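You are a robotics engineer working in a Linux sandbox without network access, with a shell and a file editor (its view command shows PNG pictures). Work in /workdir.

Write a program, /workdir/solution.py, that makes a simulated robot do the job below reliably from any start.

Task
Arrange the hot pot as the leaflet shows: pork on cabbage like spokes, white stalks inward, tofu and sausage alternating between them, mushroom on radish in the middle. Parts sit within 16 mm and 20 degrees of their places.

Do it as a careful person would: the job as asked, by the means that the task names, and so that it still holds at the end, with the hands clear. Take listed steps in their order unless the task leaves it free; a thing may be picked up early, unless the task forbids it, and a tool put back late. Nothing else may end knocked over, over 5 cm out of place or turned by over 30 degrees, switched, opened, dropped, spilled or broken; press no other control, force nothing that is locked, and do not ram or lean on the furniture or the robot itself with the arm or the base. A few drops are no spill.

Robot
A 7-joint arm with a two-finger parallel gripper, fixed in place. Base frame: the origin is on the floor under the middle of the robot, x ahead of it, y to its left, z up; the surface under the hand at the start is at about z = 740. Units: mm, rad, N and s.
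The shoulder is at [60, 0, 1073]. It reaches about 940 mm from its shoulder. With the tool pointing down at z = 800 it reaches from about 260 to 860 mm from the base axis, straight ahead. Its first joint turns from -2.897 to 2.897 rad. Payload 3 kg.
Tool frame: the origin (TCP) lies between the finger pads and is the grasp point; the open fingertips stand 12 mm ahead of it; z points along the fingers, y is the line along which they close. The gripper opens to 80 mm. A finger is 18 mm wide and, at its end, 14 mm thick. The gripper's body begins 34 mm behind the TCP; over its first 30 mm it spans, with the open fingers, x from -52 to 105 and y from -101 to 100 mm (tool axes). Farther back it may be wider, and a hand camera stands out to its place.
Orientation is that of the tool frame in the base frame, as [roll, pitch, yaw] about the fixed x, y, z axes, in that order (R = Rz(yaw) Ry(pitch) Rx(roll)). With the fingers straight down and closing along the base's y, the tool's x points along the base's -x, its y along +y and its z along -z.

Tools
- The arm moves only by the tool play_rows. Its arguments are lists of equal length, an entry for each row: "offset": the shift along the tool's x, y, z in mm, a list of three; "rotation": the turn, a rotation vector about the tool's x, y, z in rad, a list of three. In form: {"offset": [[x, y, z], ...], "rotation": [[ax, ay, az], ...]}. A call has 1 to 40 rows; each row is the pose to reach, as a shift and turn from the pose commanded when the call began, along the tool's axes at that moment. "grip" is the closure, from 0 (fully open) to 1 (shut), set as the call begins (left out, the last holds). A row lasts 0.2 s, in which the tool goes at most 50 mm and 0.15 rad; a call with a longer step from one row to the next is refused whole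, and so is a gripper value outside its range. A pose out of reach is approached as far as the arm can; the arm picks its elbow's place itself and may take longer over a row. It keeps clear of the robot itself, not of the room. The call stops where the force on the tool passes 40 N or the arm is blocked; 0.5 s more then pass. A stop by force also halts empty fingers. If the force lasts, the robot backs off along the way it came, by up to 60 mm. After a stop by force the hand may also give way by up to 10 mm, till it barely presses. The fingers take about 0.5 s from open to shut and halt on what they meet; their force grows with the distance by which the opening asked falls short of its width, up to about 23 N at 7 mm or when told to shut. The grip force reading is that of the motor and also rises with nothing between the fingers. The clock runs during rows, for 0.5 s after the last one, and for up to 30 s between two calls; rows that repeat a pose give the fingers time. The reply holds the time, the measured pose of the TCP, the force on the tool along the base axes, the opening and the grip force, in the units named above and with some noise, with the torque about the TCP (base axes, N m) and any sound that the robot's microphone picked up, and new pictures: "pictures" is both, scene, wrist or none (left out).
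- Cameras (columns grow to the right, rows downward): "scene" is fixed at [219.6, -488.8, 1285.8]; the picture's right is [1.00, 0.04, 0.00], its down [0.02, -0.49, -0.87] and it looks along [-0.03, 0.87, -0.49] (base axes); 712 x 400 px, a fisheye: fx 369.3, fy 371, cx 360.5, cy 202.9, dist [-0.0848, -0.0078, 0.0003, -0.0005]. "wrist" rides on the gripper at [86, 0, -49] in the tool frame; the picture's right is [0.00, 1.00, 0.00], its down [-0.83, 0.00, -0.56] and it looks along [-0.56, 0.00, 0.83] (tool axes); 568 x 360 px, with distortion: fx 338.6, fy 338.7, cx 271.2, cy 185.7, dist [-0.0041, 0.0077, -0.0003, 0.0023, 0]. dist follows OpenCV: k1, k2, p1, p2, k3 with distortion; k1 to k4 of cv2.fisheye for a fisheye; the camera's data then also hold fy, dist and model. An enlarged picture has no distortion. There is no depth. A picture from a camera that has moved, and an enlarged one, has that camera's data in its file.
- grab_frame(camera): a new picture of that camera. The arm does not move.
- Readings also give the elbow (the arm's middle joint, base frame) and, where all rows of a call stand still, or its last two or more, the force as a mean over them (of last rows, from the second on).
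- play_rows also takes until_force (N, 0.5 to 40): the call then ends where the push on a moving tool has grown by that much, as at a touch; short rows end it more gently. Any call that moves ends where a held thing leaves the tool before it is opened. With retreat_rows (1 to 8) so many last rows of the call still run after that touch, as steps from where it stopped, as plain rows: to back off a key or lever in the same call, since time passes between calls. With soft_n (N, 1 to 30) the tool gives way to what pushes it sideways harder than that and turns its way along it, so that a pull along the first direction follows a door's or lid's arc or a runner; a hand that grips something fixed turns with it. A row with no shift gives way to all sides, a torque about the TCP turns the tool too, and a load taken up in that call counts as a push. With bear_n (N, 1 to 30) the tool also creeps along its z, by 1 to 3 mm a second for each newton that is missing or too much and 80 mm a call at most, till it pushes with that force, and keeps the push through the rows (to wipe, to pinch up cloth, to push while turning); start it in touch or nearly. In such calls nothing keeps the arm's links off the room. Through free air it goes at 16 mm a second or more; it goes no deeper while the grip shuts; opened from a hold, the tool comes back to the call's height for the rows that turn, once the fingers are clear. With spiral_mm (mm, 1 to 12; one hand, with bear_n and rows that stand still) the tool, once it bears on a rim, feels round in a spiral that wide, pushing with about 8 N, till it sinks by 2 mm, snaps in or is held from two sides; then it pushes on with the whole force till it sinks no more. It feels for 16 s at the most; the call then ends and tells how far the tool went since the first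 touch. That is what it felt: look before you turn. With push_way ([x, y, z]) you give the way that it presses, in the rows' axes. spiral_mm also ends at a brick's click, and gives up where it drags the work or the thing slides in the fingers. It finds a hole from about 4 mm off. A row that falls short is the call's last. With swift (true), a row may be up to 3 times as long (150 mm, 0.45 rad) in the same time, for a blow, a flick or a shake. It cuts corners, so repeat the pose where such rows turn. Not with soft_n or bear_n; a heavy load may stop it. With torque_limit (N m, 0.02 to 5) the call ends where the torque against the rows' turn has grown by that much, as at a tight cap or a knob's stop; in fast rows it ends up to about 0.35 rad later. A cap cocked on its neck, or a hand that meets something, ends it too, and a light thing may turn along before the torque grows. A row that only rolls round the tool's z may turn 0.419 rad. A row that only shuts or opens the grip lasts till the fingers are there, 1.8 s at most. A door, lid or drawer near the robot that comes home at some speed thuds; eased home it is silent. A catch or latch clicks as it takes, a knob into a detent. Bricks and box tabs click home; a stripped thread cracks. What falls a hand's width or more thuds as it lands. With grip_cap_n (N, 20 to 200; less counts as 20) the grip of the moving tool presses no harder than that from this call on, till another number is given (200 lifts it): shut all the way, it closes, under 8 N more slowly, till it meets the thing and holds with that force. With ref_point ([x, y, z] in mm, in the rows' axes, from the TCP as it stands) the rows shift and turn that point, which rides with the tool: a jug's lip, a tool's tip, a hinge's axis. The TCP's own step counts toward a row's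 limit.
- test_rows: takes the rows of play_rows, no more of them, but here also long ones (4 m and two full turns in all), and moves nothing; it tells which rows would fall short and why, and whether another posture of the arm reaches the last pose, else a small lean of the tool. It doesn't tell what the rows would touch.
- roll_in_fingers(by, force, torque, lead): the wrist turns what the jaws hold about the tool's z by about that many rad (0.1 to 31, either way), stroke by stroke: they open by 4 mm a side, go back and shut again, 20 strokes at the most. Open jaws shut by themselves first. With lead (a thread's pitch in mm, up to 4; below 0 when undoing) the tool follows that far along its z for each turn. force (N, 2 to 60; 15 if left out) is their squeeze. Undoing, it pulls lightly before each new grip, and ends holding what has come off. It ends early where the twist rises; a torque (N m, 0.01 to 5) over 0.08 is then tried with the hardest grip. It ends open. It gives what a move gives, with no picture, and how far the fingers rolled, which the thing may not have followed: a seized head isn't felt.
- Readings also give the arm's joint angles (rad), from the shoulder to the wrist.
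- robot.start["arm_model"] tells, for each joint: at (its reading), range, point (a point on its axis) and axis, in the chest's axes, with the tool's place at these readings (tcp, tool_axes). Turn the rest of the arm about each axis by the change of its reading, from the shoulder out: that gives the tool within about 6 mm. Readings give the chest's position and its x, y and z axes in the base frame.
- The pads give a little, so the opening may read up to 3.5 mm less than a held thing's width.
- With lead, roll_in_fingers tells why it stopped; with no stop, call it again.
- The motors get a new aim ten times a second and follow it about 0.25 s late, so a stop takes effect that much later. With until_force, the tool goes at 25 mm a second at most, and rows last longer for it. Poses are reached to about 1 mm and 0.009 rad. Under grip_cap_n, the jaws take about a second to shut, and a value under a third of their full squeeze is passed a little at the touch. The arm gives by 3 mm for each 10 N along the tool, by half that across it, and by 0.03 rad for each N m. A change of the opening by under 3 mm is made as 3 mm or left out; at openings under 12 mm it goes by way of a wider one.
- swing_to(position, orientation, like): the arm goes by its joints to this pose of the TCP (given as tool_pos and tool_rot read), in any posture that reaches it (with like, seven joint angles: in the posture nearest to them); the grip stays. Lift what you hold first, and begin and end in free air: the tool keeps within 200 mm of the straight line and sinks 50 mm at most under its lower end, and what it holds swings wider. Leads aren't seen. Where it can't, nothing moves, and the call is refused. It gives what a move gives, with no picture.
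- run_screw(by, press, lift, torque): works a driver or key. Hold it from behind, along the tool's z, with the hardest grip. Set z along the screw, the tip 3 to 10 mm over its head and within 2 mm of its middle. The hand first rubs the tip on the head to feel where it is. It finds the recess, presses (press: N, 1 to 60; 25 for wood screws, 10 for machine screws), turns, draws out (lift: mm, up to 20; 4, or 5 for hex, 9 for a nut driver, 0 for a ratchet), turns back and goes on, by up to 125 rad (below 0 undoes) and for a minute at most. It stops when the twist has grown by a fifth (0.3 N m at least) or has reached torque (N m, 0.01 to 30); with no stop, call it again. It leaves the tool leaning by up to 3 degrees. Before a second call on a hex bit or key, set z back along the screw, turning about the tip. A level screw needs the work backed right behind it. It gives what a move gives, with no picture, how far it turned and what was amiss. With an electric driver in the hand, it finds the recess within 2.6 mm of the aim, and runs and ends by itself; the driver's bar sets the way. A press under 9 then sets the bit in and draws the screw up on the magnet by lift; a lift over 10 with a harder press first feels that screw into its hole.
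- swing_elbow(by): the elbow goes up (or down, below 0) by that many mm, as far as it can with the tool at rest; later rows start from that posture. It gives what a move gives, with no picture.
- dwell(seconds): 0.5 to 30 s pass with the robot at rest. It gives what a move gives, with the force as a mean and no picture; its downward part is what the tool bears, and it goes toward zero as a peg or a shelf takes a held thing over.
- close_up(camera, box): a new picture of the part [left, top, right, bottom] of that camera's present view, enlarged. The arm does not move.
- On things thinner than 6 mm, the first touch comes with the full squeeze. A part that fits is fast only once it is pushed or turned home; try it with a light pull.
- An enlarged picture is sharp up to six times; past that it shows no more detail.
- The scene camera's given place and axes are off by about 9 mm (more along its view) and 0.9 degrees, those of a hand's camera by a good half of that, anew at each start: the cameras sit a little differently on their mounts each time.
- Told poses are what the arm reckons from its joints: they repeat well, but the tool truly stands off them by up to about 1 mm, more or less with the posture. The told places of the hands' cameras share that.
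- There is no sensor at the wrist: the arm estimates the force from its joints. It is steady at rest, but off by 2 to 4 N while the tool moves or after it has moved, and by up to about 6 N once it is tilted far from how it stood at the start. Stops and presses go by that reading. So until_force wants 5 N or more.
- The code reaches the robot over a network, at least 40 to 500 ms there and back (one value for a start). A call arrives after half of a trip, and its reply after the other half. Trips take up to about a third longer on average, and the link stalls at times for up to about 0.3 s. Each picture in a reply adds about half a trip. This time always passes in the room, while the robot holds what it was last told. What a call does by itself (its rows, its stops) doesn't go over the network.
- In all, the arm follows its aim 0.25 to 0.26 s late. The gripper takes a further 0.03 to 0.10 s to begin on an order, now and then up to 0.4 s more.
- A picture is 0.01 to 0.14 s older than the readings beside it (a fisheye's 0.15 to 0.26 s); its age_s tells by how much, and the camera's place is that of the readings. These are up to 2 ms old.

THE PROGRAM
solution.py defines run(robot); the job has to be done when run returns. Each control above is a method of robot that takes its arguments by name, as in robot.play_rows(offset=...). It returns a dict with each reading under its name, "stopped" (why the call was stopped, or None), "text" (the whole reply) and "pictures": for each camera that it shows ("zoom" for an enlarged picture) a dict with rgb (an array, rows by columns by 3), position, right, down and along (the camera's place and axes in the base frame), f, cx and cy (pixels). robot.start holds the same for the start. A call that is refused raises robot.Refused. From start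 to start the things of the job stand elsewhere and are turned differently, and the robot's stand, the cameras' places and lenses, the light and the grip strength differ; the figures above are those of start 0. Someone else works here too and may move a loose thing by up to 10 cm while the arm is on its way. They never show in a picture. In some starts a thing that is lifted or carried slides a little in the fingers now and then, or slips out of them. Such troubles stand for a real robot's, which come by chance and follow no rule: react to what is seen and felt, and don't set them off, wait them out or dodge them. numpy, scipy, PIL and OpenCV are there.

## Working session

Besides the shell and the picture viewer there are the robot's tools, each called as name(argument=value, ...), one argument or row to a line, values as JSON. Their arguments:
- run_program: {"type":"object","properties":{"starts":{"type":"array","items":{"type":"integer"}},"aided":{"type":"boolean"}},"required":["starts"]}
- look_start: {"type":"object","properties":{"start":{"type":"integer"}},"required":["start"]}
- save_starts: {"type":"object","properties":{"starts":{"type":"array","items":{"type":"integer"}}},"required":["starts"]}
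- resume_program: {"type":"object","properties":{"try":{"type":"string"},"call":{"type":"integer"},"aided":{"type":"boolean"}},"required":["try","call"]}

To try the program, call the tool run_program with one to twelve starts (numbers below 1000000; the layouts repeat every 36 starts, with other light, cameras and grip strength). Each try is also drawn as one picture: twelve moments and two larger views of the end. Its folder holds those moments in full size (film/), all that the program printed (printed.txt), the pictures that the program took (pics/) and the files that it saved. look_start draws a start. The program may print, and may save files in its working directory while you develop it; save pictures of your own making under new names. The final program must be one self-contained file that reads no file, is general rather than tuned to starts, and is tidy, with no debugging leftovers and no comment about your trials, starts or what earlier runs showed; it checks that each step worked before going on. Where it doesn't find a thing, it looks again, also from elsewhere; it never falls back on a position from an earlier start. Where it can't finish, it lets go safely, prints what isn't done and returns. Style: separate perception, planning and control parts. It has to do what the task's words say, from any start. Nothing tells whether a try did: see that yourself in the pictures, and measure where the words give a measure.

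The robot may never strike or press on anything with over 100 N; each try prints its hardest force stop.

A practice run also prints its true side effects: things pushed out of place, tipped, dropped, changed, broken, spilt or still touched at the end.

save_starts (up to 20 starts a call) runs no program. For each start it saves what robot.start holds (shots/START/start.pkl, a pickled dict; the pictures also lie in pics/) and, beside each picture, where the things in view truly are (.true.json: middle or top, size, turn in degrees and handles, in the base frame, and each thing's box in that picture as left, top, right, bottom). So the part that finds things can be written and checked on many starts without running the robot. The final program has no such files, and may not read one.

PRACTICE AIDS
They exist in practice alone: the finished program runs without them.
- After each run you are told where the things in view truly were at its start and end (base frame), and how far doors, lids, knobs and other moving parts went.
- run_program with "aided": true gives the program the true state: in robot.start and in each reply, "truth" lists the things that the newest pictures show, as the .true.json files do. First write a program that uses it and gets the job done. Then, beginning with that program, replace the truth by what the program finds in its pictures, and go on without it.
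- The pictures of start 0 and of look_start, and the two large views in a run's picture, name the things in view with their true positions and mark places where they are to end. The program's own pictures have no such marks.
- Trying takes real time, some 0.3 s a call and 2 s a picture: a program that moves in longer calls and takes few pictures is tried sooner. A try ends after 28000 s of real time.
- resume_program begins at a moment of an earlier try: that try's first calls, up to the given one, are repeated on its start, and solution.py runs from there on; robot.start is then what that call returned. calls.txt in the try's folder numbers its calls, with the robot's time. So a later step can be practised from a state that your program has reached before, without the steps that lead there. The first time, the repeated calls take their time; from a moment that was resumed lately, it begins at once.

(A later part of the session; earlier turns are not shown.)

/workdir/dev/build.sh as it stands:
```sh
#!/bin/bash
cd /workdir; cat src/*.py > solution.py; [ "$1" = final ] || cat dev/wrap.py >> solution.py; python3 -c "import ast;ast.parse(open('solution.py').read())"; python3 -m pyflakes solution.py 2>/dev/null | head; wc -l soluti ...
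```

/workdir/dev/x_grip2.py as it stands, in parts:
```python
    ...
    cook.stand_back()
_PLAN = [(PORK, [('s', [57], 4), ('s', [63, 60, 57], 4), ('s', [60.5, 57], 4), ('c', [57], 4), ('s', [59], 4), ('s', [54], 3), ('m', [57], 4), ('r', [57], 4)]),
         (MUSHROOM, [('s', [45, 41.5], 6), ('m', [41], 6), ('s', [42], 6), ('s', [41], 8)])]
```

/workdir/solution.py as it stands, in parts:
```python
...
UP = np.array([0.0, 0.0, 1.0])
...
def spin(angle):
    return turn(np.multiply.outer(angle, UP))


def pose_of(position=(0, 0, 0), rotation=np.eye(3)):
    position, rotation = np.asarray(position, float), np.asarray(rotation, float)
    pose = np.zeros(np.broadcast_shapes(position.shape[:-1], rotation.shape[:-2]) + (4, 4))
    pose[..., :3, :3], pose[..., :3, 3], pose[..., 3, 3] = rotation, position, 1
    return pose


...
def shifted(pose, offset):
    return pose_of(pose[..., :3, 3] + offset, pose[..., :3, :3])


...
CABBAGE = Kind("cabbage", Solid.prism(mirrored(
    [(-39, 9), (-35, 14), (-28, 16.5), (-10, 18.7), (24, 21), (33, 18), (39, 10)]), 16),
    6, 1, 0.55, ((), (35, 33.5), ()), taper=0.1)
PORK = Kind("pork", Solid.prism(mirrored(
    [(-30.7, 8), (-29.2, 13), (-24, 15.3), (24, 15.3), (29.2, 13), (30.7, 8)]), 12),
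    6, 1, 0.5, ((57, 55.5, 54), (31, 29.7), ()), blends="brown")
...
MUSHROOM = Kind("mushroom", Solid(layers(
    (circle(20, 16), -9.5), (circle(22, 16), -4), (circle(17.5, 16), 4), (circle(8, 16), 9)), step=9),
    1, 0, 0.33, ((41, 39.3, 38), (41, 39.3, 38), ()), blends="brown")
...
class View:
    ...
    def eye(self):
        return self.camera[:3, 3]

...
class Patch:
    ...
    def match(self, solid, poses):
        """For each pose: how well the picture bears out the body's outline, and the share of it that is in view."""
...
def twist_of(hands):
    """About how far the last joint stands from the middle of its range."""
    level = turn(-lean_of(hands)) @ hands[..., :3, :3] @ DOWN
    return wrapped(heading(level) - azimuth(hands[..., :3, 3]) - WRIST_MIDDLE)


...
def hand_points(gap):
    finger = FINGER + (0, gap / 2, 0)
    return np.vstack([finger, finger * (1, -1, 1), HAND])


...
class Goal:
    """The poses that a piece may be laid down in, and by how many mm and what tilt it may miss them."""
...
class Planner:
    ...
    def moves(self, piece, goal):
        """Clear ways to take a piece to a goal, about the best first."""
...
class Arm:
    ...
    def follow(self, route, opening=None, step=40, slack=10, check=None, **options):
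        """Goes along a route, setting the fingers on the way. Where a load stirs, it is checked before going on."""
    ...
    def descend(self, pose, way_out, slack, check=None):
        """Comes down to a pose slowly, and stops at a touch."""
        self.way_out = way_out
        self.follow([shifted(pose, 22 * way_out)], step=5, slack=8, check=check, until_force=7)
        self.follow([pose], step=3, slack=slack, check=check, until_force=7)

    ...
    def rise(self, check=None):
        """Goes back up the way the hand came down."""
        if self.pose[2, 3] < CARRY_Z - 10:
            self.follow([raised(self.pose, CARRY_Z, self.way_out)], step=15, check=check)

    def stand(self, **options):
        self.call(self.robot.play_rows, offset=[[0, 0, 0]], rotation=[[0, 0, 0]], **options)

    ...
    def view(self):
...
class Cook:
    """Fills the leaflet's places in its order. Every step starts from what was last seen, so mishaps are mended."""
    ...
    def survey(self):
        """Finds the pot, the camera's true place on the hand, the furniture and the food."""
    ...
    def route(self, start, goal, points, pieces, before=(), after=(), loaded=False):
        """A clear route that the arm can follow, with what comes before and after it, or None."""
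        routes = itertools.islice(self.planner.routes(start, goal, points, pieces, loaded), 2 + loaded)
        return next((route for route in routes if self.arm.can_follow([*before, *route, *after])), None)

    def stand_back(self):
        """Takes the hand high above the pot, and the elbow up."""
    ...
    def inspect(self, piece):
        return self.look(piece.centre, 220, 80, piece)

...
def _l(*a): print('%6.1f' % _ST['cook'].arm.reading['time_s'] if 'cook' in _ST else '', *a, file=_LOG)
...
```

run_program(
  starts=[9,11],
  aided=true,
)

```text
start 9: the program ran to its end; ended at 398 s after 298 calls; force stops 0; side effects: hp pork3 broken; picture: runs/020_start9/film.png
truly, at the start (base frame, mm): shallow pot middle [452.0, 259.0, 765.0], turned -45.0 degrees; cabbage stack middle [55.0, 462.0, 760.0], turned -176.0 degrees; pork slice middle [507.0, -32.0, 756.0], turned -12.0 degrees; tofu cube middle [670.0, 107.0, 764.0], turned -42.0 degrees; cabbage stack middle [147.0, 413.0, 760.0], turned 41.0 degrees; pork slice middle [602.0, -76.0, 758.0], turned 34.0 degrees; tofu cube middle [722.0, 54.0, 764.0], turned -43.0 degrees; cabbage stack middle [159.0, 339.0, 760.0], turned -140.0 degrees; pork slice middle [648.0, -186.0, 754.0], turned 111.0 degrees; tofu cube middle [693.0, -117.0, 764.0], turned 29.0 degrees; cabbage stack middle [145.0, 604.0, 755.0], turned -110.0 degrees; pork slice middle [583.0, 35.0, 758.0], turned 88.0 degrees; blood sausage slice middle [839.0, 118.0, 750.0], turned 156.0 degrees; cabbage stack middle [225.0, 491.0, 760.0], turned 44.0 degrees; pork slice middle [673.0, 6.0, 758.0], turned 47.0 degrees; blood sausage slice middle [737.0, 208.0, 750.0], turned 91.0 degrees
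truly, at the end (base frame, mm): shallow pot middle [452.0, 259.0, 765.0], turned -45.0 degrees; cabbage stack middle [55.0, 462.0, 760.0], turned -176.0 degrees; pork slice middle [506.0, -33.0, 756.0], turned -12.0 degrees; tofu cube middle [670.0, 107.0, 764.0], turned -42.0 degrees; cabbage stack middle [147.0, 413.0, 760.0], turned 41.0 degrees; pork slice middle [602.0, -76.0, 758.0], turned 34.0 degrees; tofu cube middle [722.0, 54.0, 764.0], turned -43.0 degrees; cabbage stack middle [159.0, 339.0, 760.0], turned -140.0 degrees; pork slice middle [648.0, -187.0, 753.0], turned 112.0 degrees; tofu cube middle [693.0, -117.0, 764.0], turned 29.0 degrees; cabbage stack middle [145.0, 604.0, 755.0], turned -110.0 degrees; pork slice middle [584.0, 36.0, 758.0], turned 87.0 degrees; blood sausage slice middle [839.0, 118.0, 750.0], turned 156.0 degrees; cabbage stack middle [225.0, 491.0, 760.0], turned 44.0 degrees; pork slice middle [673.0, 6.0, 758.0], turned 47.0 degrees; blood sausage slice middle [737.0, 208.0, 750.0], turned 91.0 degrees

start 11: the program ran to its end; ended at 394 s after 302 calls; force stops 0; side effects: none; picture: runs/020_start11/film.png
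truly, at the start (base frame, mm): shallow pot middle [487.0, 421.0, 765.0], turned -45.0 degrees; cabbage stack middle [77.0, 660.0, 760.0], turned 7.0 degrees; pork slice middle [502.0, 110.0, 756.0], turned 13.0 degrees; tofu cube middle [679.0, -35.0, 758.0], turned -144.0 degrees; cabbage stack middle [133.0, 556.0, 760.0], turned 38.0 degrees; pork slice middle [563.0, 43.0, 753.0], turned 145.0 degrees; tofu cube middle [852.0, 134.0, 758.0], turned -101.0 degrees; cabbage stack middle [154.0, 462.0, 760.0], turned -26.0 degrees; pork slice middle [659.0, 28.0, 758.0], turned 41.0 degrees; tofu cube middle [623.0, 98.0, 764.0], turned 73.0 degrees; cabbage stack middle [210.0, 780.0, 760.0], turned -163.0 degrees; pork slice middle [672.0, 224.0, 758.0], turned -135.0 degrees; blood sausage slice middle [899.0, 234.0, 750.0], turned 144.0 degrees; cabbage stack middle [189.0, 640.0, 760.0], turned 27.0 degrees; pork slice middle [743.0, 189.0, 758.0], turned -75.0 degrees; blood sausage slice middle [751.0, 337.0, 750.0], turned -16.0 degrees
truly, at the end (base frame, mm): shallow pot middle [487.0, 421.0, 765.0], turned -45.0 degrees; cabbage stack middle [77.0, 660.0, 760.0], turned 7.0 degrees; pork slice middle [501.0, 110.0, 755.0], turned 13.0 degrees; tofu cube middle [680.0, -35.0, 758.0], turned -143.0 degrees; cabbage stack middle [133.0, 556.0, 760.0], turned 38.0 degrees; pork slice middle [563.0, 42.0, 753.0], turned 144.0 degrees; tofu cube middle [852.0, 133.0, 758.0], turned -101.0 degrees; cabbage stack middle [154.0, 462.0, 760.0], turned -26.0 degrees; pork slice middle [658.0, 29.0, 758.0], turned 39.0 degrees; tofu cube middle [623.0, 98.0, 764.0], turned 73.0 degrees; cabbage stack middle [210.0, 780.0, 760.0], turned -163.0 degrees;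 pork slice middle [672.0, 224.0, 758.0], turned -135.0 degrees; blood sausage slice middle [899.0, 234.0, 750.0], turned 144.0 degrees; cabbage stack middle [189.0, 640.0, 760.0], turned 27.0 degrees; pork slice middle [743.0, 189.0, 758.0], turned -75.0 degrees; blood sausage slice middle [751.0, 337.0, 750.0], turned -16.0 degrees
```

```bash
cd /workdir; for d in 020_start9 020_start11; do echo $d; grep TEST runs/$d/log.txt | cut -c13- | awk '{k=$1" "$2; s=$0; sub(/^[a-z]* [a-z] /,"",s); match(s,/\[.*\]/); key=k" "substr(s,RSTART,RLENGTH); v=substr(s,RSTART+RLENGTH); if(key!=last){printf "\n%s:", key; last=key} printf "%s |", v}'; echo; done
```

```text
020_start9

pork s [57]: !55.1:2.0@1.1 54.8:2.1@1.4 | !54.5:3.0@1.0 56.5:2.1@1.3 | !57.1:1.4@1.2 57.1:1.5@0.9 | !55.1:2.6@1.1 56.0:1.7@1.4 |
pork s [63, 60, 57]: 62.9:0.0@1.1 60.0:0.1@1.4 55.1:2.0@1.0 57.1:0.0@1.4 | 62.9:0.1@0.9 60.3:1.4@1.4 57.4:1.7@1.5 56.8:0.9@1.4 | 62.9:0.0@0.9 60.0:0.9@1.4 !57.1:0.0@0.9 56.8:1.4@1.5 | 62.9:0.0@1.1 60.0:0.8@1.4 57.4:1.6@1.6 57.4:1.2@0.8 |
pork s [60.5, 57]: 60.3:0.4@1.1 54.8:1.1@1.1 56.5:1.5@1.3 | 60.6:0.0@0.8 !56.8:0.0@1.0 57.1:1.1@0.9 | 60.3:0.9@0.8 57.4:1.6@1.6 57.4:0.9@0.9 | 60.3:0.6@1.0 57.4:1.5@1.6 57.1:0.9@1.4 |
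pork c [57]: !56.0:0.5@1.6 56.0:1.6@0.9 | !56.3:1.4@1.6 56.3:1.5@0.8 | 55.7:1.7@1.7 55.7:1.1@0.9 | !57.1:0.7@1.8 57.1:1.5@0.8 |
pork s [59]: 59.2:0.3@1.7 58.9:0.0@1.4 | 51.9:8.4@0.9 59.2:1.1@0.9 | 59.2:0.0@1.5 58.6:0.7@1.5 | 57.1:0.9@1.0 60.3:0.1@0.9 |
pork s [54]: !51.6:3.7@1.1 53.9:2.4@1.4 | !52.5:2.9@1.2 52.5:2.3@0.9 | !52.2:3.6@1.1 53.9:1.8@1.3 |
pork m [57]: 57.4:0.8@2.0 57.4:0.8@0.8 | 55.4:2.7@1.5 58.3:0.1@1.0 | 58.3:0.0@2.0 58.3:0.0@0.9 | 58.3:0.0@2.0 58.3:0.1@1.0 |
pork r [57]: 58.0:0.1@1.9 58.0:0.0@0.9 | 57.4:1.3@1.9 56.5:0.0@1.3 | 57.1:1.1@1.7 57.1:0.9@0.8 | 55.4:2.1@1.8 55.4:2.2@0.9 |
mush s [45, 41.5]: 44.9:0.0@1.1 !37.1:19.1@1.2 41.2:0.1@0.8 | 45.2:0.1@1.1 41.2:0.2@1.3 41.2:0.1@1.0 | 45.2:0.0@1.0 41.2:0.1@1.4 41.2:0.1@0.9 | 45.2:0.1@1.1 41.2:0.1@1.4 41.2:0.0@0.9 | 45.2:0.1@1.0 41.2:0.1@0.9 41.2:0.1@0.8 | 45.2:0.0@1.0 41.2:0.0@0.9 41.2:0.0@0.8 |
mush m [41]: 41.2:0.1@1.3 41.2:0.0@0.9 | 41.2:0.1@1.3 41.2:0.0@0.9 | 41.2:0.0@1.3 41.2:0.1@0.8 | 41.2:0.1@1.0 41.2:0.0@0.9 | 41.2:0.1@1.3 41.2:0.1@0.8 | 41.2:0.1@1.2 41.2:0.0@0.9 |
mush s [42]: 42.3:0.0@1.1 42.3:0.1@0.9 | 42.3:0.1@1.1 42.3:0.0@0.9 | 42.3:0.0@1.1 42.3:0.0@0.8 | 42.3:0.1@1.2 42.3:0.0@0.8 | 42.3:0.0@1.1 42.3:0.1@0.8 | 42.3:0.0@1.1 42.3:0.1@0.9 |
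mush s [41]: 41.2:0.0@1.1 41.2:0.1@0.8 | 41.2:0.1@1.1 41.2:0.1@0.9 | 41.2:0.1@1.1 41.2:0.0@0.8 | 41.2:0.1@1.1 41.2:0.0@0.9 | 41.2:0.0@1.0 41.2:0.0@0.9 | 41.2:0.0@1.1 41.2:0.1@0.8 | 41.2:0.0@1.0 41.2:0.0@0.9 | 41.2:0.0@1.1 41.2:0.0@0.8 |
020_start11

pork s [57]: !56.0:2.4@1.1 56.0:1.6@0.8 | !55.7:2.1@1.1 55.7:2.2@0.9 | !56.8:1.0@1.3 57.0:1.7@0.9 | !56.0:1.3@1.2 56.0:2.1@0.8 |
pork s [63, 60, 57]: 63.1:0.0@1.0 58.7:0.7@0.9 56.0:1.3@0.8 56.2:1.1@0.9 | 63.3:0.0@1.0 59.7:0.1@1.4 55.5:1.8@0.9 55.5:2.4@0.8 | 63.5:0.1@1.0 58.7:1.6@0.9 56.2:1.7@1.0 56.2:1.5@0.9 | 63.3:0.1@1.1 58.7:0.2@1.4 56.2:1.9@1.0 56.2:2.3@0.9 |
pork s [60.5, 57]: 60.4:0.8@1.1 54.9:2.6@1.0 56.0:1.8@1.5 | 58.7:0.7@1.2 56.2:1.9@1.1 56.2:1.9@0.8 | 60.4:1.3@1.0 54.9:2.5@0.9 54.3:2.7@1.3 | 60.2:0.7@1.7 57.6:1.0@1.6 57.4:1.0@0.9 |
pork c [57]: !55.9:2.2@1.7 55.9:1.6@0.9 | !56.4:1.4@1.9 56.4:1.6@0.9 | !56.2:1.6@1.8 56.2:1.7@0.8 | !56.6:2.4@1.9 56.6:2.1@0.9 |
pork s [59]: !58.7:0.8@1.1 59.1:1.4@0.9 | 59.7:1.7@1.8 58.1:5.3@1.3 | 59.1:1.3@1.2 59.1:1.0@0.9 | !57.6:1.5@1.1 57.6:1.1@0.8 |
pork s [54]: 54.3:2.5@1.0 54.3:2.7@0.9 | !52.6:3.9@1.3 52.6:4.3@0.9 | 54.1:2.8@1.1 54.1:2.6@1.0 |
pork m [57]: !55.7:1.8@1.1 55.7:2.1@0.8 | !57.2:2.4@1.3 57.0:1.9@1.0 | !55.9:2.1@1.0 55.9:1.8@0.9 | !54.9:2.2@1.2 56.8:2.6@1.3 |
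pork r [57]: !56.8:0.8@1.2 56.8:1.5@0.8 | !54.9:1.7@1.0 56.8:2.3@1.4 | 57.2:2.0@1.7 57.2:1.6@0.8 | !55.1:1.7@1.1 55.7:2.3@1.3 |
mush s [45, 41.5]: 44.6:0.1@1.1 41.6:0.1@1.3 41.6:0.0@0.9 | 44.6:0.0@1.1 41.6:0.0@1.4 41.6:0.0@0.8 | 44.6:0.1@1.0 41.6:0.1@0.9 41.6:0.1@0.8 | 44.6:0.1@1.0 41.6:0.1@0.9 41.6:0.1@0.9 | 44.6:0.1@1.1 41.6:0.1@1.4 41.6:0.0@0.8 | 44.6:0.0@1.0 41.6:0.0@1.4 41.6:0.0@0.9 |
mush m [41]: 40.7:0.1@1.3 40.7:0.0@0.8 | 40.7:0.1@1.2 40.7:0.1@0.9 | 40.7:0.1@1.2 40.7:0.2@0.9 | 40.7:0.1@1.3 40.7:0.1@0.9 | 40.7:0.1@1.3 40.7:0.1@0.8 | 40.7:0.0@1.0 40.7:0.1@0.9 |
mush s [42]: 41.6:0.0@1.0 41.6:0.1@0.9 | 41.6:0.1@1.1 41.6:0.0@0.9 | 41.6:0.0@0.9 41.6:0.0@0.9 | 41.6:0.0@1.1 41.6:0.0@0.9 | 41.6:0.0@1.1 41.6:0.0@0.8 | 41.6:0.2@1.1 41.6:0.0@0.9 |
mush s [41]: 40.7:0.1@1.0 40.7:0.0@0.9 | 40.7:0.1@1.2 40.7:0.0@0.9 | 40.7:0.1@1.1 40.7:0.1@0.8 | 40.7:0.0@1.0 40.7:0.0@0.9 | 40.7:0.2@0.9 40.7:0.1@0.8 | 40.7:0.1@1.0 40.7:0.1@0.9 | 40.7:0.2@1.1 40.7:0.2@0.9 | 40.7:0.1@1.1 40.7:0.0@0.9 |
```

```bash
cd /workdir; python3 - <<'E'
s=open('dev/x_grip2.py').read()
s=s[:s.index('_PLAN = [')]+"_PLAN = [(MUSHROOM, [('s', [39], 10), ('s', [38], 4)]), (PORK, [('s', [57], 25)]), (CABBAGE, [('s', [35], 8)])]\n"
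open('dev/x_grip2.py','w').write(s)
E
cat > dev/tg.sh <<'E'
#!/bin/bash
for d in "$@"; do echo -n $d; grep TEST /workdir/runs/$d/log.txt | cut -c13- | sed 's/@[0-9.]*//g' | awk '{k=$1" "$2; s=$0; sub(/^[a-z]* [a-z] /,"",s); match(s,/\[.*\]/); key=k" "substr(s,RSTART,RLENGTH); v=substr(s,RSTART+RLENGTH); if(key!=last){printf "\n%s:", key; last=key} printf "%s |", v}'; echo; done
E
chmod +x dev/tg.sh; dev/build.sh; cat dev/x_grip2.py >> solution.py
```

```text
2009 solution.py
```

run_program(
  starts=[9,11,8],
  aided=true,
)

```text
start 9: the program ran to its end; ended at 365 s after 253 calls; force stops 0; side effects: hp shiitake0 broken; picture: runs/021_start9/film.png
truly, at the start (base frame, mm): shallow pot middle [452.0, 259.0, 765.0], turned -45.0 degrees; cabbage stack middle [55.0, 462.0, 760.0], turned -176.0 degrees; pork slice middle [507.0, -32.0, 756.0], turned -12.0 degrees; tofu cube middle [670.0, 107.0, 764.0], turned -42.0 degrees; cabbage stack middle [147.0, 413.0, 760.0], turned 41.0 degrees; pork slice middle [602.0, -76.0, 758.0], turned 34.0 degrees; tofu cube middle [722.0, 54.0, 764.0], turned -43.0 degrees; cabbage stack middle [159.0, 339.0, 760.0], turned -140.0 degrees; pork slice middle [648.0, -186.0, 754.0], turned 111.0 degrees; tofu cube middle [693.0, -117.0, 764.0], turned 29.0 degrees; cabbage stack middle [145.0, 604.0, 755.0], turned -110.0 degrees; pork slice middle [583.0, 35.0, 758.0], turned 88.0 degrees; blood sausage slice middle [839.0, 118.0, 750.0], turned 156.0 degrees; cabbage stack middle [225.0, 491.0, 760.0], turned 44.0 degrees; pork slice middle [673.0, 6.0, 758.0], turned 47.0 degrees; blood sausage slice middle [737.0, 208.0, 750.0], turned 91.0 degrees
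truly, at the end (base frame, mm): shallow pot middle [452.0, 259.0, 765.0], turned -45.0 degrees; cabbage stack middle [55.0, 462.0, 760.0], turned -176.0 degrees; pork slice middle [507.0, -33.0, 756.0], turned -12.0 degrees; tofu cube middle [670.0, 107.0, 764.0], turned -42.0 degrees; cabbage stack middle [143.0, 410.0, 760.0], turned 44.0 degrees; pork slice middle [602.0, -76.0, 758.0], turned 34.0 degrees; tofu cube middle [722.0, 54.0, 764.0], turned -43.0 degrees; cabbage stack middle [159.0, 339.0, 760.0], turned -140.0 degrees; pork slice middle [648.0, -187.0, 753.0], turned 111.0 degrees; tofu cube middle [693.0, -117.0, 764.0], turned 29.0 degrees; cabbage stack middle [145.0, 604.0, 755.0], turned -110.0 degrees; pork slice middle [583.0, 36.0, 758.0], turned 87.0 degrees; blood sausage slice middle [839.0, 118.0, 750.0], turned 156.0 degrees; cabbage stack middle [225.0, 491.0, 760.0], turned 44.0 degrees; pork slice middle [673.0, 6.0, 758.0], turned 47.0 degrees; blood sausage slice middle [737.0, 208.0, 750.0], turned 91.0 degrees

start 11: the program ran to its end; ended at 354 s after 257 calls; force stops 0; side effects: hp shiitake0 broken; picture: runs/021_start11/film.png
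truly, at the start (base frame, mm): shallow pot middle [487.0, 421.0, 765.0], turned -45.0 degrees; cabbage stack middle [77.0, 660.0, 760.0], turned 7.0 degrees; pork slice middle [502.0, 110.0, 756.0], turned 13.0 degrees; tofu cube middle [679.0, -35.0, 758.0], turned -144.0 degrees; cabbage stack middle [133.0, 556.0, 760.0], turned 38.0 degrees; pork slice middle [563.0, 43.0, 753.0], turned 145.0 degrees; tofu cube middle [852.0, 134.0, 758.0], turned -101.0 degrees; cabbage stack middle [154.0, 462.0, 760.0], turned -26.0 degrees; pork slice middle [659.0, 28.0, 758.0], turned 41.0 degrees; tofu cube middle [623.0, 98.0, 764.0], turned 73.0 degrees; cabbage stack middle [210.0, 780.0, 760.0], turned -163.0 degrees; pork slice middle [672.0, 224.0, 758.0], turned -135.0 degrees; blood sausage slice middle [899.0, 234.0, 750.0], turned 144.0 degrees; cabbage stack middle [189.0, 640.0, 760.0], turned 27.0 degrees; pork slice middle [743.0, 189.0, 758.0], turned -75.0 degrees; blood sausage slice middle [751.0, 337.0, 750.0], turned -16.0 degrees
truly, at the end (base frame, mm): shallow pot middle [487.0, 421.0, 765.0], turned -45.0 degrees; cabbage stack middle [75.0, 659.0, 760.0], turned 9.0 degrees; pork slice middle [502.0, 110.0, 755.0], turned 13.0 degrees; tofu cube middle [680.0, -35.0, 758.0], turned -143.0 degrees; cabbage stack middle [133.0, 556.0, 760.0], turned 38.0 degrees; pork slice middle [563.0, 42.0, 753.0], turned 144.0 degrees; tofu cube middle [852.0, 134.0, 758.0], turned -101.0 degrees; cabbage stack middle [154.0, 462.0, 760.0], turned -26.0 degrees; pork slice middle [659.0, 29.0, 758.0], turned 40.0 degrees; tofu cube middle [623.0, 98.0, 764.0], turned 73.0 degrees; cabbage stack middle [210.0, 780.0, 760.0], turned -163.0 degrees;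 pork slice middle [672.0, 224.0, 758.0], turned -135.0 degrees; blood sausage slice middle [899.0, 234.0, 750.0], turned 144.0 degrees; cabbage stack middle [189.0, 640.0, 760.0], turned 27.0 degrees; pork slice middle [743.0, 189.0, 758.0], turned -75.0 degrees; blood sausage slice middle [751.0, 337.0, 750.0], turned -16.0 degrees

start 8: the program ran to its end; ended at 321 s after 250 calls; force stops 0; side effects: hp shiitake0 broken; picture: runs/021_start8/film.png
truly, at the start (base frame, mm): shallow pot middle [435.0, -143.0, 765.0], turned -89.0 degrees; cabbage stack middle [279.0, 322.0, 759.0], turned 169.0 degrees; pork slice middle [294.0, -388.0, 758.0], turned 22.0 degrees; tofu cube middle [494.0, -391.0, 764.0], turned -87.0 degrees; cabbage stack middle [288.0, 230.0, 760.0], turned -14.0 degrees; pork slice middle [301.0, -472.0, 758.0], turned -163.0 degrees; tofu cube middle [487.0, -493.0, 764.0], turned 94.0 degrees; cabbage stack middle [317.0, 121.0, 760.0], turned 102.0 degrees; pork slice middle [316.0, -594.0, 754.0], turned -18.0 degrees; tofu cube middle [508.0, -598.0, 759.0], turned -133.0 degrees; cabbage stack middle [417.0, 283.0, 760.0], turned 57.0 degrees; pork slice middle [425.0, -390.0, 758.0], turned 0.0 degrees; blood sausage slice middle [629.0, -464.0, 750.0], turned 83.0 degrees; cabbage stack middle [445.0, 199.0, 760.0], turned -2.0 degrees; pork slice middle [425.0, -464.0, 758.0], turned 2.0 degrees; blood sausage slice middle [594.0, -571.0, 758.0], turned 80.0 degrees
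truly, at the end (base frame, mm): shallow pot middle [435.0, -143.0, 765.0], turned -89.0 degrees; cabbage stack middle [278.0, 322.0, 759.0], turned 169.0 degrees; pork slice middle [294.0, -388.0, 758.0], turned 22.0 degrees; tofu cube middle [494.0, -391.0, 764.0], turned -87.0 degrees; cabbage stack middle [286.0, 232.0, 760.0], turned -15.0 degrees; pork slice middle [301.0, -472.0, 758.0], turned -163.0 degrees; tofu cube middle [487.0, -493.0, 764.0], turned 94.0 degrees; cabbage stack middle [317.0, 121.0, 760.0], turned 102.0 degrees; pork slice middle [316.0, -594.0, 754.0], turned -17.0 degrees; tofu cube middle [508.0, -599.0, 759.0], turned -132.0 degrees; cabbage stack middle [417.0, 283.0, 760.0], turned 57.0 degrees; pork slice middle [425.0, -390.0, 758.0], turned 0.0 degrees; blood sausage slice middle [629.0, -464.0, 750.0], turned 83.0 degrees; cabbage stack middle [445.0, 199.0, 760.0], turned -2.0 degrees; pork slice middle [425.0, -464.0, 758.0], turned 0.0 degrees; blood sausage slice middle [594.0, -571.0, 758.0], turned 81.0 degrees
```

```bash
cd /workdir; dev/tg.sh 021_start9 021_start11 021_start8
```

```text
021_start9
mush s [39]: 40.0:11.7 40.3:9.9 | 40.0:9.8 40.0:9.9 | 40.6:8.3 40.6:8.1 | !39.7:5.9 !39.1:2.5 | !35.4:22.1 39.1:0.9 | 39.4:0.4 39.4:0.6 | 39.4:0.2 39.4:0.0 | 39.4:0.0 39.4:0.1 | 39.4:0.1 39.4:0.1 | 39.4:0.1 39.4:0.1 |
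mush s [38]: 36.8:4.4 36.8:4.3 | 38.3:1.6 38.3:1.8 | 36.8:4.3 36.8:4.5 | 38.3:0.6 38.3:1.2 |
pork s [57]: !54.8:2.6 57.1:1.6 | !55.7:2.2 55.7:2.1 | 57.1:1.3 !57.1:1.7 | !56.0:1.8 56.0:1.8 | !55.7:2.5 55.7:2.1 | !57.1:2.0 57.1:2.0 | !55.1:2.8 57.4:0.1 | !57.1:2.2 57.1:1.7 | !55.7:2.5 55.4:2.6 | !56.8:1.3 56.8:1.1 | !55.7:1.9 55.7:1.9 | !57.1:1.7 57.1:1.6 | !55.4:2.4 55.4:2.1 | !56.3:1.5 56.3:1.6 | !54.8:2.3 56.3:1.5 | !49.3:8.9 57.4:0.1 | !57.1:1.5 56.8:1.7 | !56.0:1.8 56.0:2.3 | !56.3:1.3 56.3:1.3 | 56.3:0.9 56.3:1.4 | !56.3:0.8 56.3:1.1 | !56.0:1.0 56.0:2.5 | !56.3:0.8 56.3:1.2 | !56.8:1.4 56.8:0.9 | !57.1:1.3 57.1:1.1 |
cabb s [35]: 37.4:15.9 37.4:16.1 | 37.4:15.5 37.4:15.6 | 37.4:16.3 37.4:16.0 | 37.4:15.4 37.4:14.8 | 37.7:16.3 37.7:16.1 | 37.4:17.8 37.4:17.0 | 37.7:15.3 37.7:16.2 | 37.7:17.3 37.7:17.1 |
021_start11
mush s [39]: 39.5:11.8 !38.4:0.7 | 38.6:0.1 38.6:0.1 | 38.6:0.1 38.6:0.0 | 38.6:0.1 38.6:0.1 | 38.6:0.0 38.6:0.1 | 38.6:0.2 38.6:0.1 | 38.6:0.2 38.6:0.0 | 38.6:0.0 38.6:0.0 | 38.6:0.0 38.6:0.0 | 38.6:0.0 38.6:0.1 |
mush s [38]: 37.6:0.9 37.6:0.8 | 37.8:0.7 37.8:0.6 | 37.8:0.4 37.8:0.1 | 37.8:0.3 37.8:0.3 |
pork s [57]: !56.0:1.6 56.0:1.9 | !55.5:2.1 55.5:2.0 | !55.5:1.9 55.5:1.8 | !54.9:2.5 54.5:2.7 | !57.0:1.5 57.0:1.7 | !54.9:2.6 56.6:1.8 | !57.0:1.8 57.0:1.5 | !55.3:2.5 55.3:1.9 | !56.0:1.5 56.2:2.0 | !56.0:2.3 56.0:2.0 | !56.2:1.9 56.2:1.5 | !55.7:2.0 55.7:2.0 | !57.0:1.5 57.0:1.4 | !55.9:2.0 55.9:1.7 | !56.0:2.0 56.0:1.8 | !55.7:1.5 55.7:2.2 | !57.0:1.4 57.0:1.0 | !55.3:1.8 55.3:2.0 | 55.7:1.7 55.7:1.6 | !57.0:1.1 57.0:1.1 | 55.7:2.6 55.7:1.6 | !56.8:1.6 57.0:1.8 | 56.0:1.7 56.0:1.9 | !55.3:2.5 55.3:2.5 | !55.3:1.9 56.0:3.1 |
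cabb s [35]: 36.9:13.7 36.9:13.3 | 36.9:12.0 36.9:12.2 | 36.9:12.8 36.9:12.2 | 36.9:14.1 36.9:13.8 | 36.9:16.1 36.9:15.5 | 36.9:14.3 36.9:13.8 | 37.0:14.2 37.0:14.7 | 37.0:14.2 37.0:14.4 |
021_start8
mush s [39]: 40.1:10.7 40.1:10.3 | !38.4:0.0 39.1:1.5 | 38.9:0.0 38.9:0.0 | 38.9:0.1 38.9:0.0 | 38.9:0.1 38.9:0.1 | 38.9:0.0 38.9:0.1 | 38.9:0.1 38.9:0.0 | 38.9:0.1 38.9:0.1 | 38.9:0.0 38.9:0.2 | 38.9:0.2 38.9:0.1 |
mush s [38]: 38.0:0.8 38.0:0.2 | 38.0:0.0 38.0:0.0 | 38.0:0.0 38.0:0.0 | 38.0:0.1 38.0:0.0 |
pork s [57]: !55.9:2.1 55.9:1.9 | !54.6:2.8 56.5:1.7 | !56.9:0.6 56.9:1.3 | !54.4:1.9 57.1:0.0 | !55.6:2.2 55.4:2.0 | !55.2:2.6 55.9:1.3 | !55.4:2.5 55.4:2.6 | !54.8:2.2 56.7:2.0 | !54.6:3.0 57.5:0.2 | !56.1:2.0 55.9:1.8 | !55.4:1.9 55.4:2.2 | !55.6:1.8 55.6:2.1 | !56.9:1.8 56.9:1.7 | !54.8:2.1 54.4:2.2 | !55.2:2.4 56.1:2.1 | !54.8:2.4 59.2:6.8 | !54.6:3.0 57.5:0.1 | !54.8:2.9 56.7:1.1 | !56.9:1.5 56.9:1.5 | !55.4:2.0 55.4:2.4 | !55.4:2.3 55.2:2.3 | !54.6:3.3 56.7:2.4 | !55.0:2.0 55.6:1.5 | !56.1:2.3 56.1:1.7 | !55.0:3.1 55.9:2.4 |
cabb s [35]: 36.8:12.5 36.8:12.2 | 36.5:13.9 36.8:12.2 | 36.5:11.3 36.5:11.3 | 36.8:12.7 36.8:12.8 | 36.8:12.8 36.8:12.3 | 36.8:14.0 36.8:13.5 | 36.8:12.8 36.8:13.0 | 36.8:13.0 36.8:13.4 |
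```

```bash
cd /workdir; cat > dev/x_grip3.py <<'E'

def _run(robot):
    cook = Cook(robot); cook.survey(); S = cook.scene; A = cook.arm; rg = np.random.default_rng(1)
    def rd():
        r = A.reading; return '%s%.1f:%.1f' % ('!' * bool(r['stopped']), r['finger_gap'], r['gripper_force'])
    def go(g, n):
        A.stand(grip=1 - g / 80); out = [rd()]
        for _ in range(n): A.stand(); out.append(rd())
        _l('TEST mush s [%s]' % g, *out); A.stand(grip=1 - 60 / 80)
    piece = next(p for p in S.pieces if p.kind is MUSHROOM); cook.inspect(piece)
    move = next(cook.planner.moves(piece, Goal(shifted(piece.pose, UP * .5)[None], 7.5, .2, np.eye(3))))
    A.follow(cook.route(A.pose, move.hover, hand_points(80), S.pieces, after=[move.pick]), move.opening); A.descend(move.pick, move.way_out, 4)
    if abs(S.pot[1, 3] - 421) < 20:
        for g in (41.5, 41.5, 41): go(g, 1)
        for k in (1, 2):
            A.follow([move.pick @ pose_of(rotation=spin(np.sign(twist_of(move.pick)) * k * np.pi / 4))], step=5)
            for g in (41, 41): go(g, 1)
    else:
        go(37.5, 20)
        for _ in range(5): go(37.5, 2)
    A.rise(); A.view(); cook.stand_back()
E
dev/build.sh; cat dev/x_grip3.py >> solution.py
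```

```text
2009 solution.py
```

run_program(
  starts=[9,11,8],
  aided=true,
)

```text
start 9: the program ran to its end; ended at 148 s after 82 calls; force stops 0; side effects: none; picture: runs/022_start9/film.png
truly, at the start (base frame, mm): shallow pot middle [452.0, 259.0, 765.0], turned -45.0 degrees; cabbage stack middle [55.0, 462.0, 760.0], turned -176.0 degrees; pork slice middle [507.0, -32.0, 756.0], turned -12.0 degrees; tofu cube middle [670.0, 107.0, 764.0], turned -42.0 degrees; cabbage stack middle [147.0, 413.0, 760.0], turned 41.0 degrees; pork slice middle [602.0, -76.0, 758.0], turned 34.0 degrees; tofu cube middle [722.0, 54.0, 764.0], turned -43.0 degrees; cabbage stack middle [159.0, 339.0, 760.0], turned -140.0 degrees; pork slice middle [648.0, -186.0, 754.0], turned 111.0 degrees; tofu cube middle [693.0, -117.0, 764.0], turned 29.0 degrees; cabbage stack middle [145.0, 604.0, 755.0], turned -110.0 degrees; pork slice middle [583.0, 35.0, 758.0], turned 88.0 degrees; blood sausage slice middle [839.0, 118.0, 750.0], turned 156.0 degrees; cabbage stack middle [225.0, 491.0, 760.0], turned 44.0 degrees; pork slice middle [673.0, 6.0, 758.0], turned 47.0 degrees; blood sausage slice middle [737.0, 208.0, 750.0], turned 91.0 degrees
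truly, at the end (base frame, mm): shallow pot middle [452.0, 259.0, 765.0], turned -45.0 degrees; cabbage stack middle [55.0, 462.0, 760.0], turned -176.0 degrees; pork slice middle [507.0, -32.0, 756.0], turned -12.0 degrees; tofu cube middle [670.0, 107.0, 764.0], turned -42.0 degrees; cabbage stack middle [147.0, 413.0, 760.0], turned 41.0 degrees; pork slice middle [602.0, -76.0, 758.0], turned 34.0 degrees; tofu cube middle [722.0, 54.0, 764.0], turned -43.0 degrees; cabbage stack middle [159.0, 339.0, 760.0], turned -140.0 degrees; pork slice middle [648.0, -186.0, 754.0], turned 111.0 degrees; tofu cube middle [693.0, -117.0, 764.0], turned 29.0 degrees; cabbage stack middle [145.0, 604.0, 755.0], turned -110.0 degrees; pork slice middle [583.0, 35.0, 758.0], turned 88.0 degrees; blood sausage slice middle [839.0, 118.0, 750.0], turned 156.0 degrees; cabbage stack middle [225.0, 491.0, 760.0], turned 44.0 degrees; pork slice middle [673.0, 6.0, 758.0], turned 47.0 degrees; blood sausage slice middle [737.0, 208.0, 750.0], turned 91.0 degrees

start 11: the program ran to its end; ended at 143 s after 67 calls; force stops 0; side effects: hp shiitake0 broken; picture: runs/022_start11/film.png
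truly, at the start (base frame, mm): shallow pot middle [487.0, 421.0, 765.0], turned -45.0 degrees; cabbage stack middle [77.0, 660.0, 760.0], turned 7.0 degrees; pork slice middle [502.0, 110.0, 756.0], turned 13.0 degrees; tofu cube middle [679.0, -35.0, 758.0], turned -144.0 degrees; cabbage stack middle [133.0, 556.0, 760.0], turned 38.0 degrees; pork slice middle [563.0, 43.0, 753.0], turned 145.0 degrees; tofu cube middle [852.0, 134.0, 758.0], turned -101.0 degrees; cabbage stack middle [154.0, 462.0, 760.0], turned -26.0 degrees; pork slice middle [659.0, 28.0, 758.0], turned 41.0 degrees; tofu cube middle [623.0, 98.0, 764.0], turned 73.0 degrees; cabbage stack middle [210.0, 780.0, 760.0], turned -163.0 degrees; pork slice middle [672.0, 224.0, 758.0], turned -135.0 degrees; blood sausage slice middle [899.0, 234.0, 750.0], turned 144.0 degrees; cabbage stack middle [189.0, 640.0, 760.0], turned 27.0 degrees; pork slice middle [743.0, 189.0, 758.0], turned -75.0 degrees; blood sausage slice middle [751.0, 337.0, 750.0], turned -16.0 degrees
truly, at the end (base frame, mm): shallow pot middle [487.0, 421.0, 765.0], turned -45.0 degrees; cabbage stack middle [74.0, 653.0, 760.0], turned 6.0 degrees; pork slice middle [502.0, 110.0, 756.0], turned 13.0 degrees; tofu cube middle [679.0, -35.0, 758.0], turned -144.0 degrees; cabbage stack middle [130.0, 548.0, 760.0], turned 38.0 degrees; pork slice middle [563.0, 43.0, 753.0], turned 145.0 degrees; tofu cube middle [852.0, 134.0, 758.0], turned -101.0 degrees; cabbage stack middle [151.0, 455.0, 760.0], turned -26.0 degrees; pork slice middle [659.0, 28.0, 758.0], turned 41.0 degrees; tofu cube middle [623.0, 98.0, 764.0], turned 73.0 degrees; cabbage stack middle [207.0, 772.0, 760.0], turned -163.0 degrees;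 pork slice middle [672.0, 224.0, 758.0], turned -135.0 degrees; blood sausage slice middle [899.0, 234.0, 750.0], turned 144.0 degrees; cabbage stack middle [186.0, 633.0, 760.0], turned 27.0 degrees; pork slice middle [743.0, 189.0, 758.0], turned -75.0 degrees; blood sausage slice middle [751.0, 337.0, 750.0], turned -16.0 degrees

start 8: the program ran to its end; ended at 135 s after 80 calls; force stops 0; side effects: none; picture: runs/022_start8/film.png
truly, at the start (base frame, mm): shallow pot middle [435.0, -143.0, 765.0], turned -89.0 degrees; cabbage stack middle [279.0, 322.0, 759.0], turned 169.0 degrees; pork slice middle [294.0, -388.0, 758.0], turned 22.0 degrees; tofu cube middle [494.0, -391.0, 764.0], turned -87.0 degrees; cabbage stack middle [288.0, 230.0, 760.0], turned -14.0 degrees; pork slice middle [301.0, -472.0, 758.0], turned -163.0 degrees; tofu cube middle [487.0, -493.0, 764.0], turned 94.0 degrees; cabbage stack middle [317.0, 121.0, 760.0], turned 102.0 degrees; pork slice middle [316.0, -594.0, 754.0], turned -18.0 degrees; tofu cube middle [508.0, -598.0, 759.0], turned -133.0 degrees; cabbage stack middle [417.0, 283.0, 760.0], turned 57.0 degrees; pork slice middle [425.0, -390.0, 758.0], turned 0.0 degrees; blood sausage slice middle [629.0, -464.0, 750.0], turned 83.0 degrees; cabbage stack middle [445.0, 199.0, 760.0], turned -2.0 degrees; pork slice middle [425.0, -464.0, 758.0], turned 2.0 degrees; blood sausage slice middle [594.0, -571.0, 758.0], turned 80.0 degrees
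truly, at the end (base frame, mm): shallow pot middle [435.0, -143.0, 765.0], turned -89.0 degrees; cabbage stack middle [279.0, 322.0, 759.0], turned 169.0 degrees; pork slice middle [294.0, -388.0, 758.0], turned 22.0 degrees; tofu cube middle [494.0, -391.0, 764.0], turned -87.0 degrees; cabbage stack middle [288.0, 230.0, 760.0], turned -14.0 degrees; pork slice middle [301.0, -472.0, 758.0], turned -163.0 degrees; tofu cube middle [487.0, -493.0, 764.0], turned 94.0 degrees; cabbage stack middle [317.0, 121.0, 760.0], turned 102.0 degrees; pork slice middle [316.0, -594.0, 754.0], turned -18.0 degrees; tofu cube middle [508.0, -598.0, 759.0], turned -133.0 degrees; cabbage stack middle [417.0, 283.0, 760.0], turned 57.0 degrees; pork slice middle [425.0, -390.0, 758.0], turned 0.0 degrees; blood sausage slice middle [629.0, -464.0, 750.0], turned 83.0 degrees; cabbage stack middle [445.0, 199.0, 760.0], turned -2.0 degrees; pork slice middle [425.0, -464.0, 758.0], turned 2.0 degrees; blood sausage slice middle [594.0, -571.0, 758.0], turned 80.0 degrees
```

```bash
cd /workdir; dev/tg.sh 022_start9 022_start11 022_start8
```

```text
022_start9
mush s [37.5]: 39.7:13.4 39.7:12.6 39.7:12.8 39.7:12.4 39.7:12.8 39.7:12.3 39.7:12.7 39.7:12.9 39.7:12.4 39.7:11.9 39.7:12.5 39.7:12.5 39.7:12.6 39.7:12.5 39.7:12.5 39.7:12.4 39.7:12.6 39.7:12.6 39.7:12.5 39.7:12.2 39.7:12.9 | 39.4:11.6 39.4:11.8 39.4:12.2 | 39.4:10.3 39.4:10.1 39.4:10.3 | 39.4:10.5 39.4:10.3 39.4:10.4 | 39.1:11.5 39.1:11.6 39.1:12.3 | 39.4:10.7 39.4:10.2 39.4:10.2 |
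022_start11
mush s [41.5]: 40.5:4.3 40.5:4.5 | 41.6:1.5 41.6:1.8 |
mush s [41]: 41.2:2.2 41.2:2.4 | !36.3:21.0 41.0:0.0 | 41.0:0.0 41.0:0.1 | 41.4:1.0 41.4:0.1 | 41.2:0.0 41.2:0.0 |
022_start8
mush s [37.5]: 38.9:10.8 38.6:11.1 38.6:10.7 38.6:11.2 38.6:11.0 38.6:11.2 38.6:11.2 38.6:11.4 38.6:10.6 38.6:11.0 38.6:11.3 38.6:10.9 38.6:11.6 38.6:10.7 38.6:11.1 38.6:11.3 38.6:11.3 38.6:11.1 38.6:11.0 38.6:11.2 38.6:11.1 | 38.9:10.2 38.6:10.2 38.6:10.5 | 38.9:9.8 38.9:9.3 38.9:9.5 | 38.9:9.4 38.9:9.8 38.9:9.9 | 38.6:10.9 38.6:10.7 38.6:10.6 | 38.6:11.0 38.6:11.1 38.6:11.0 |
```

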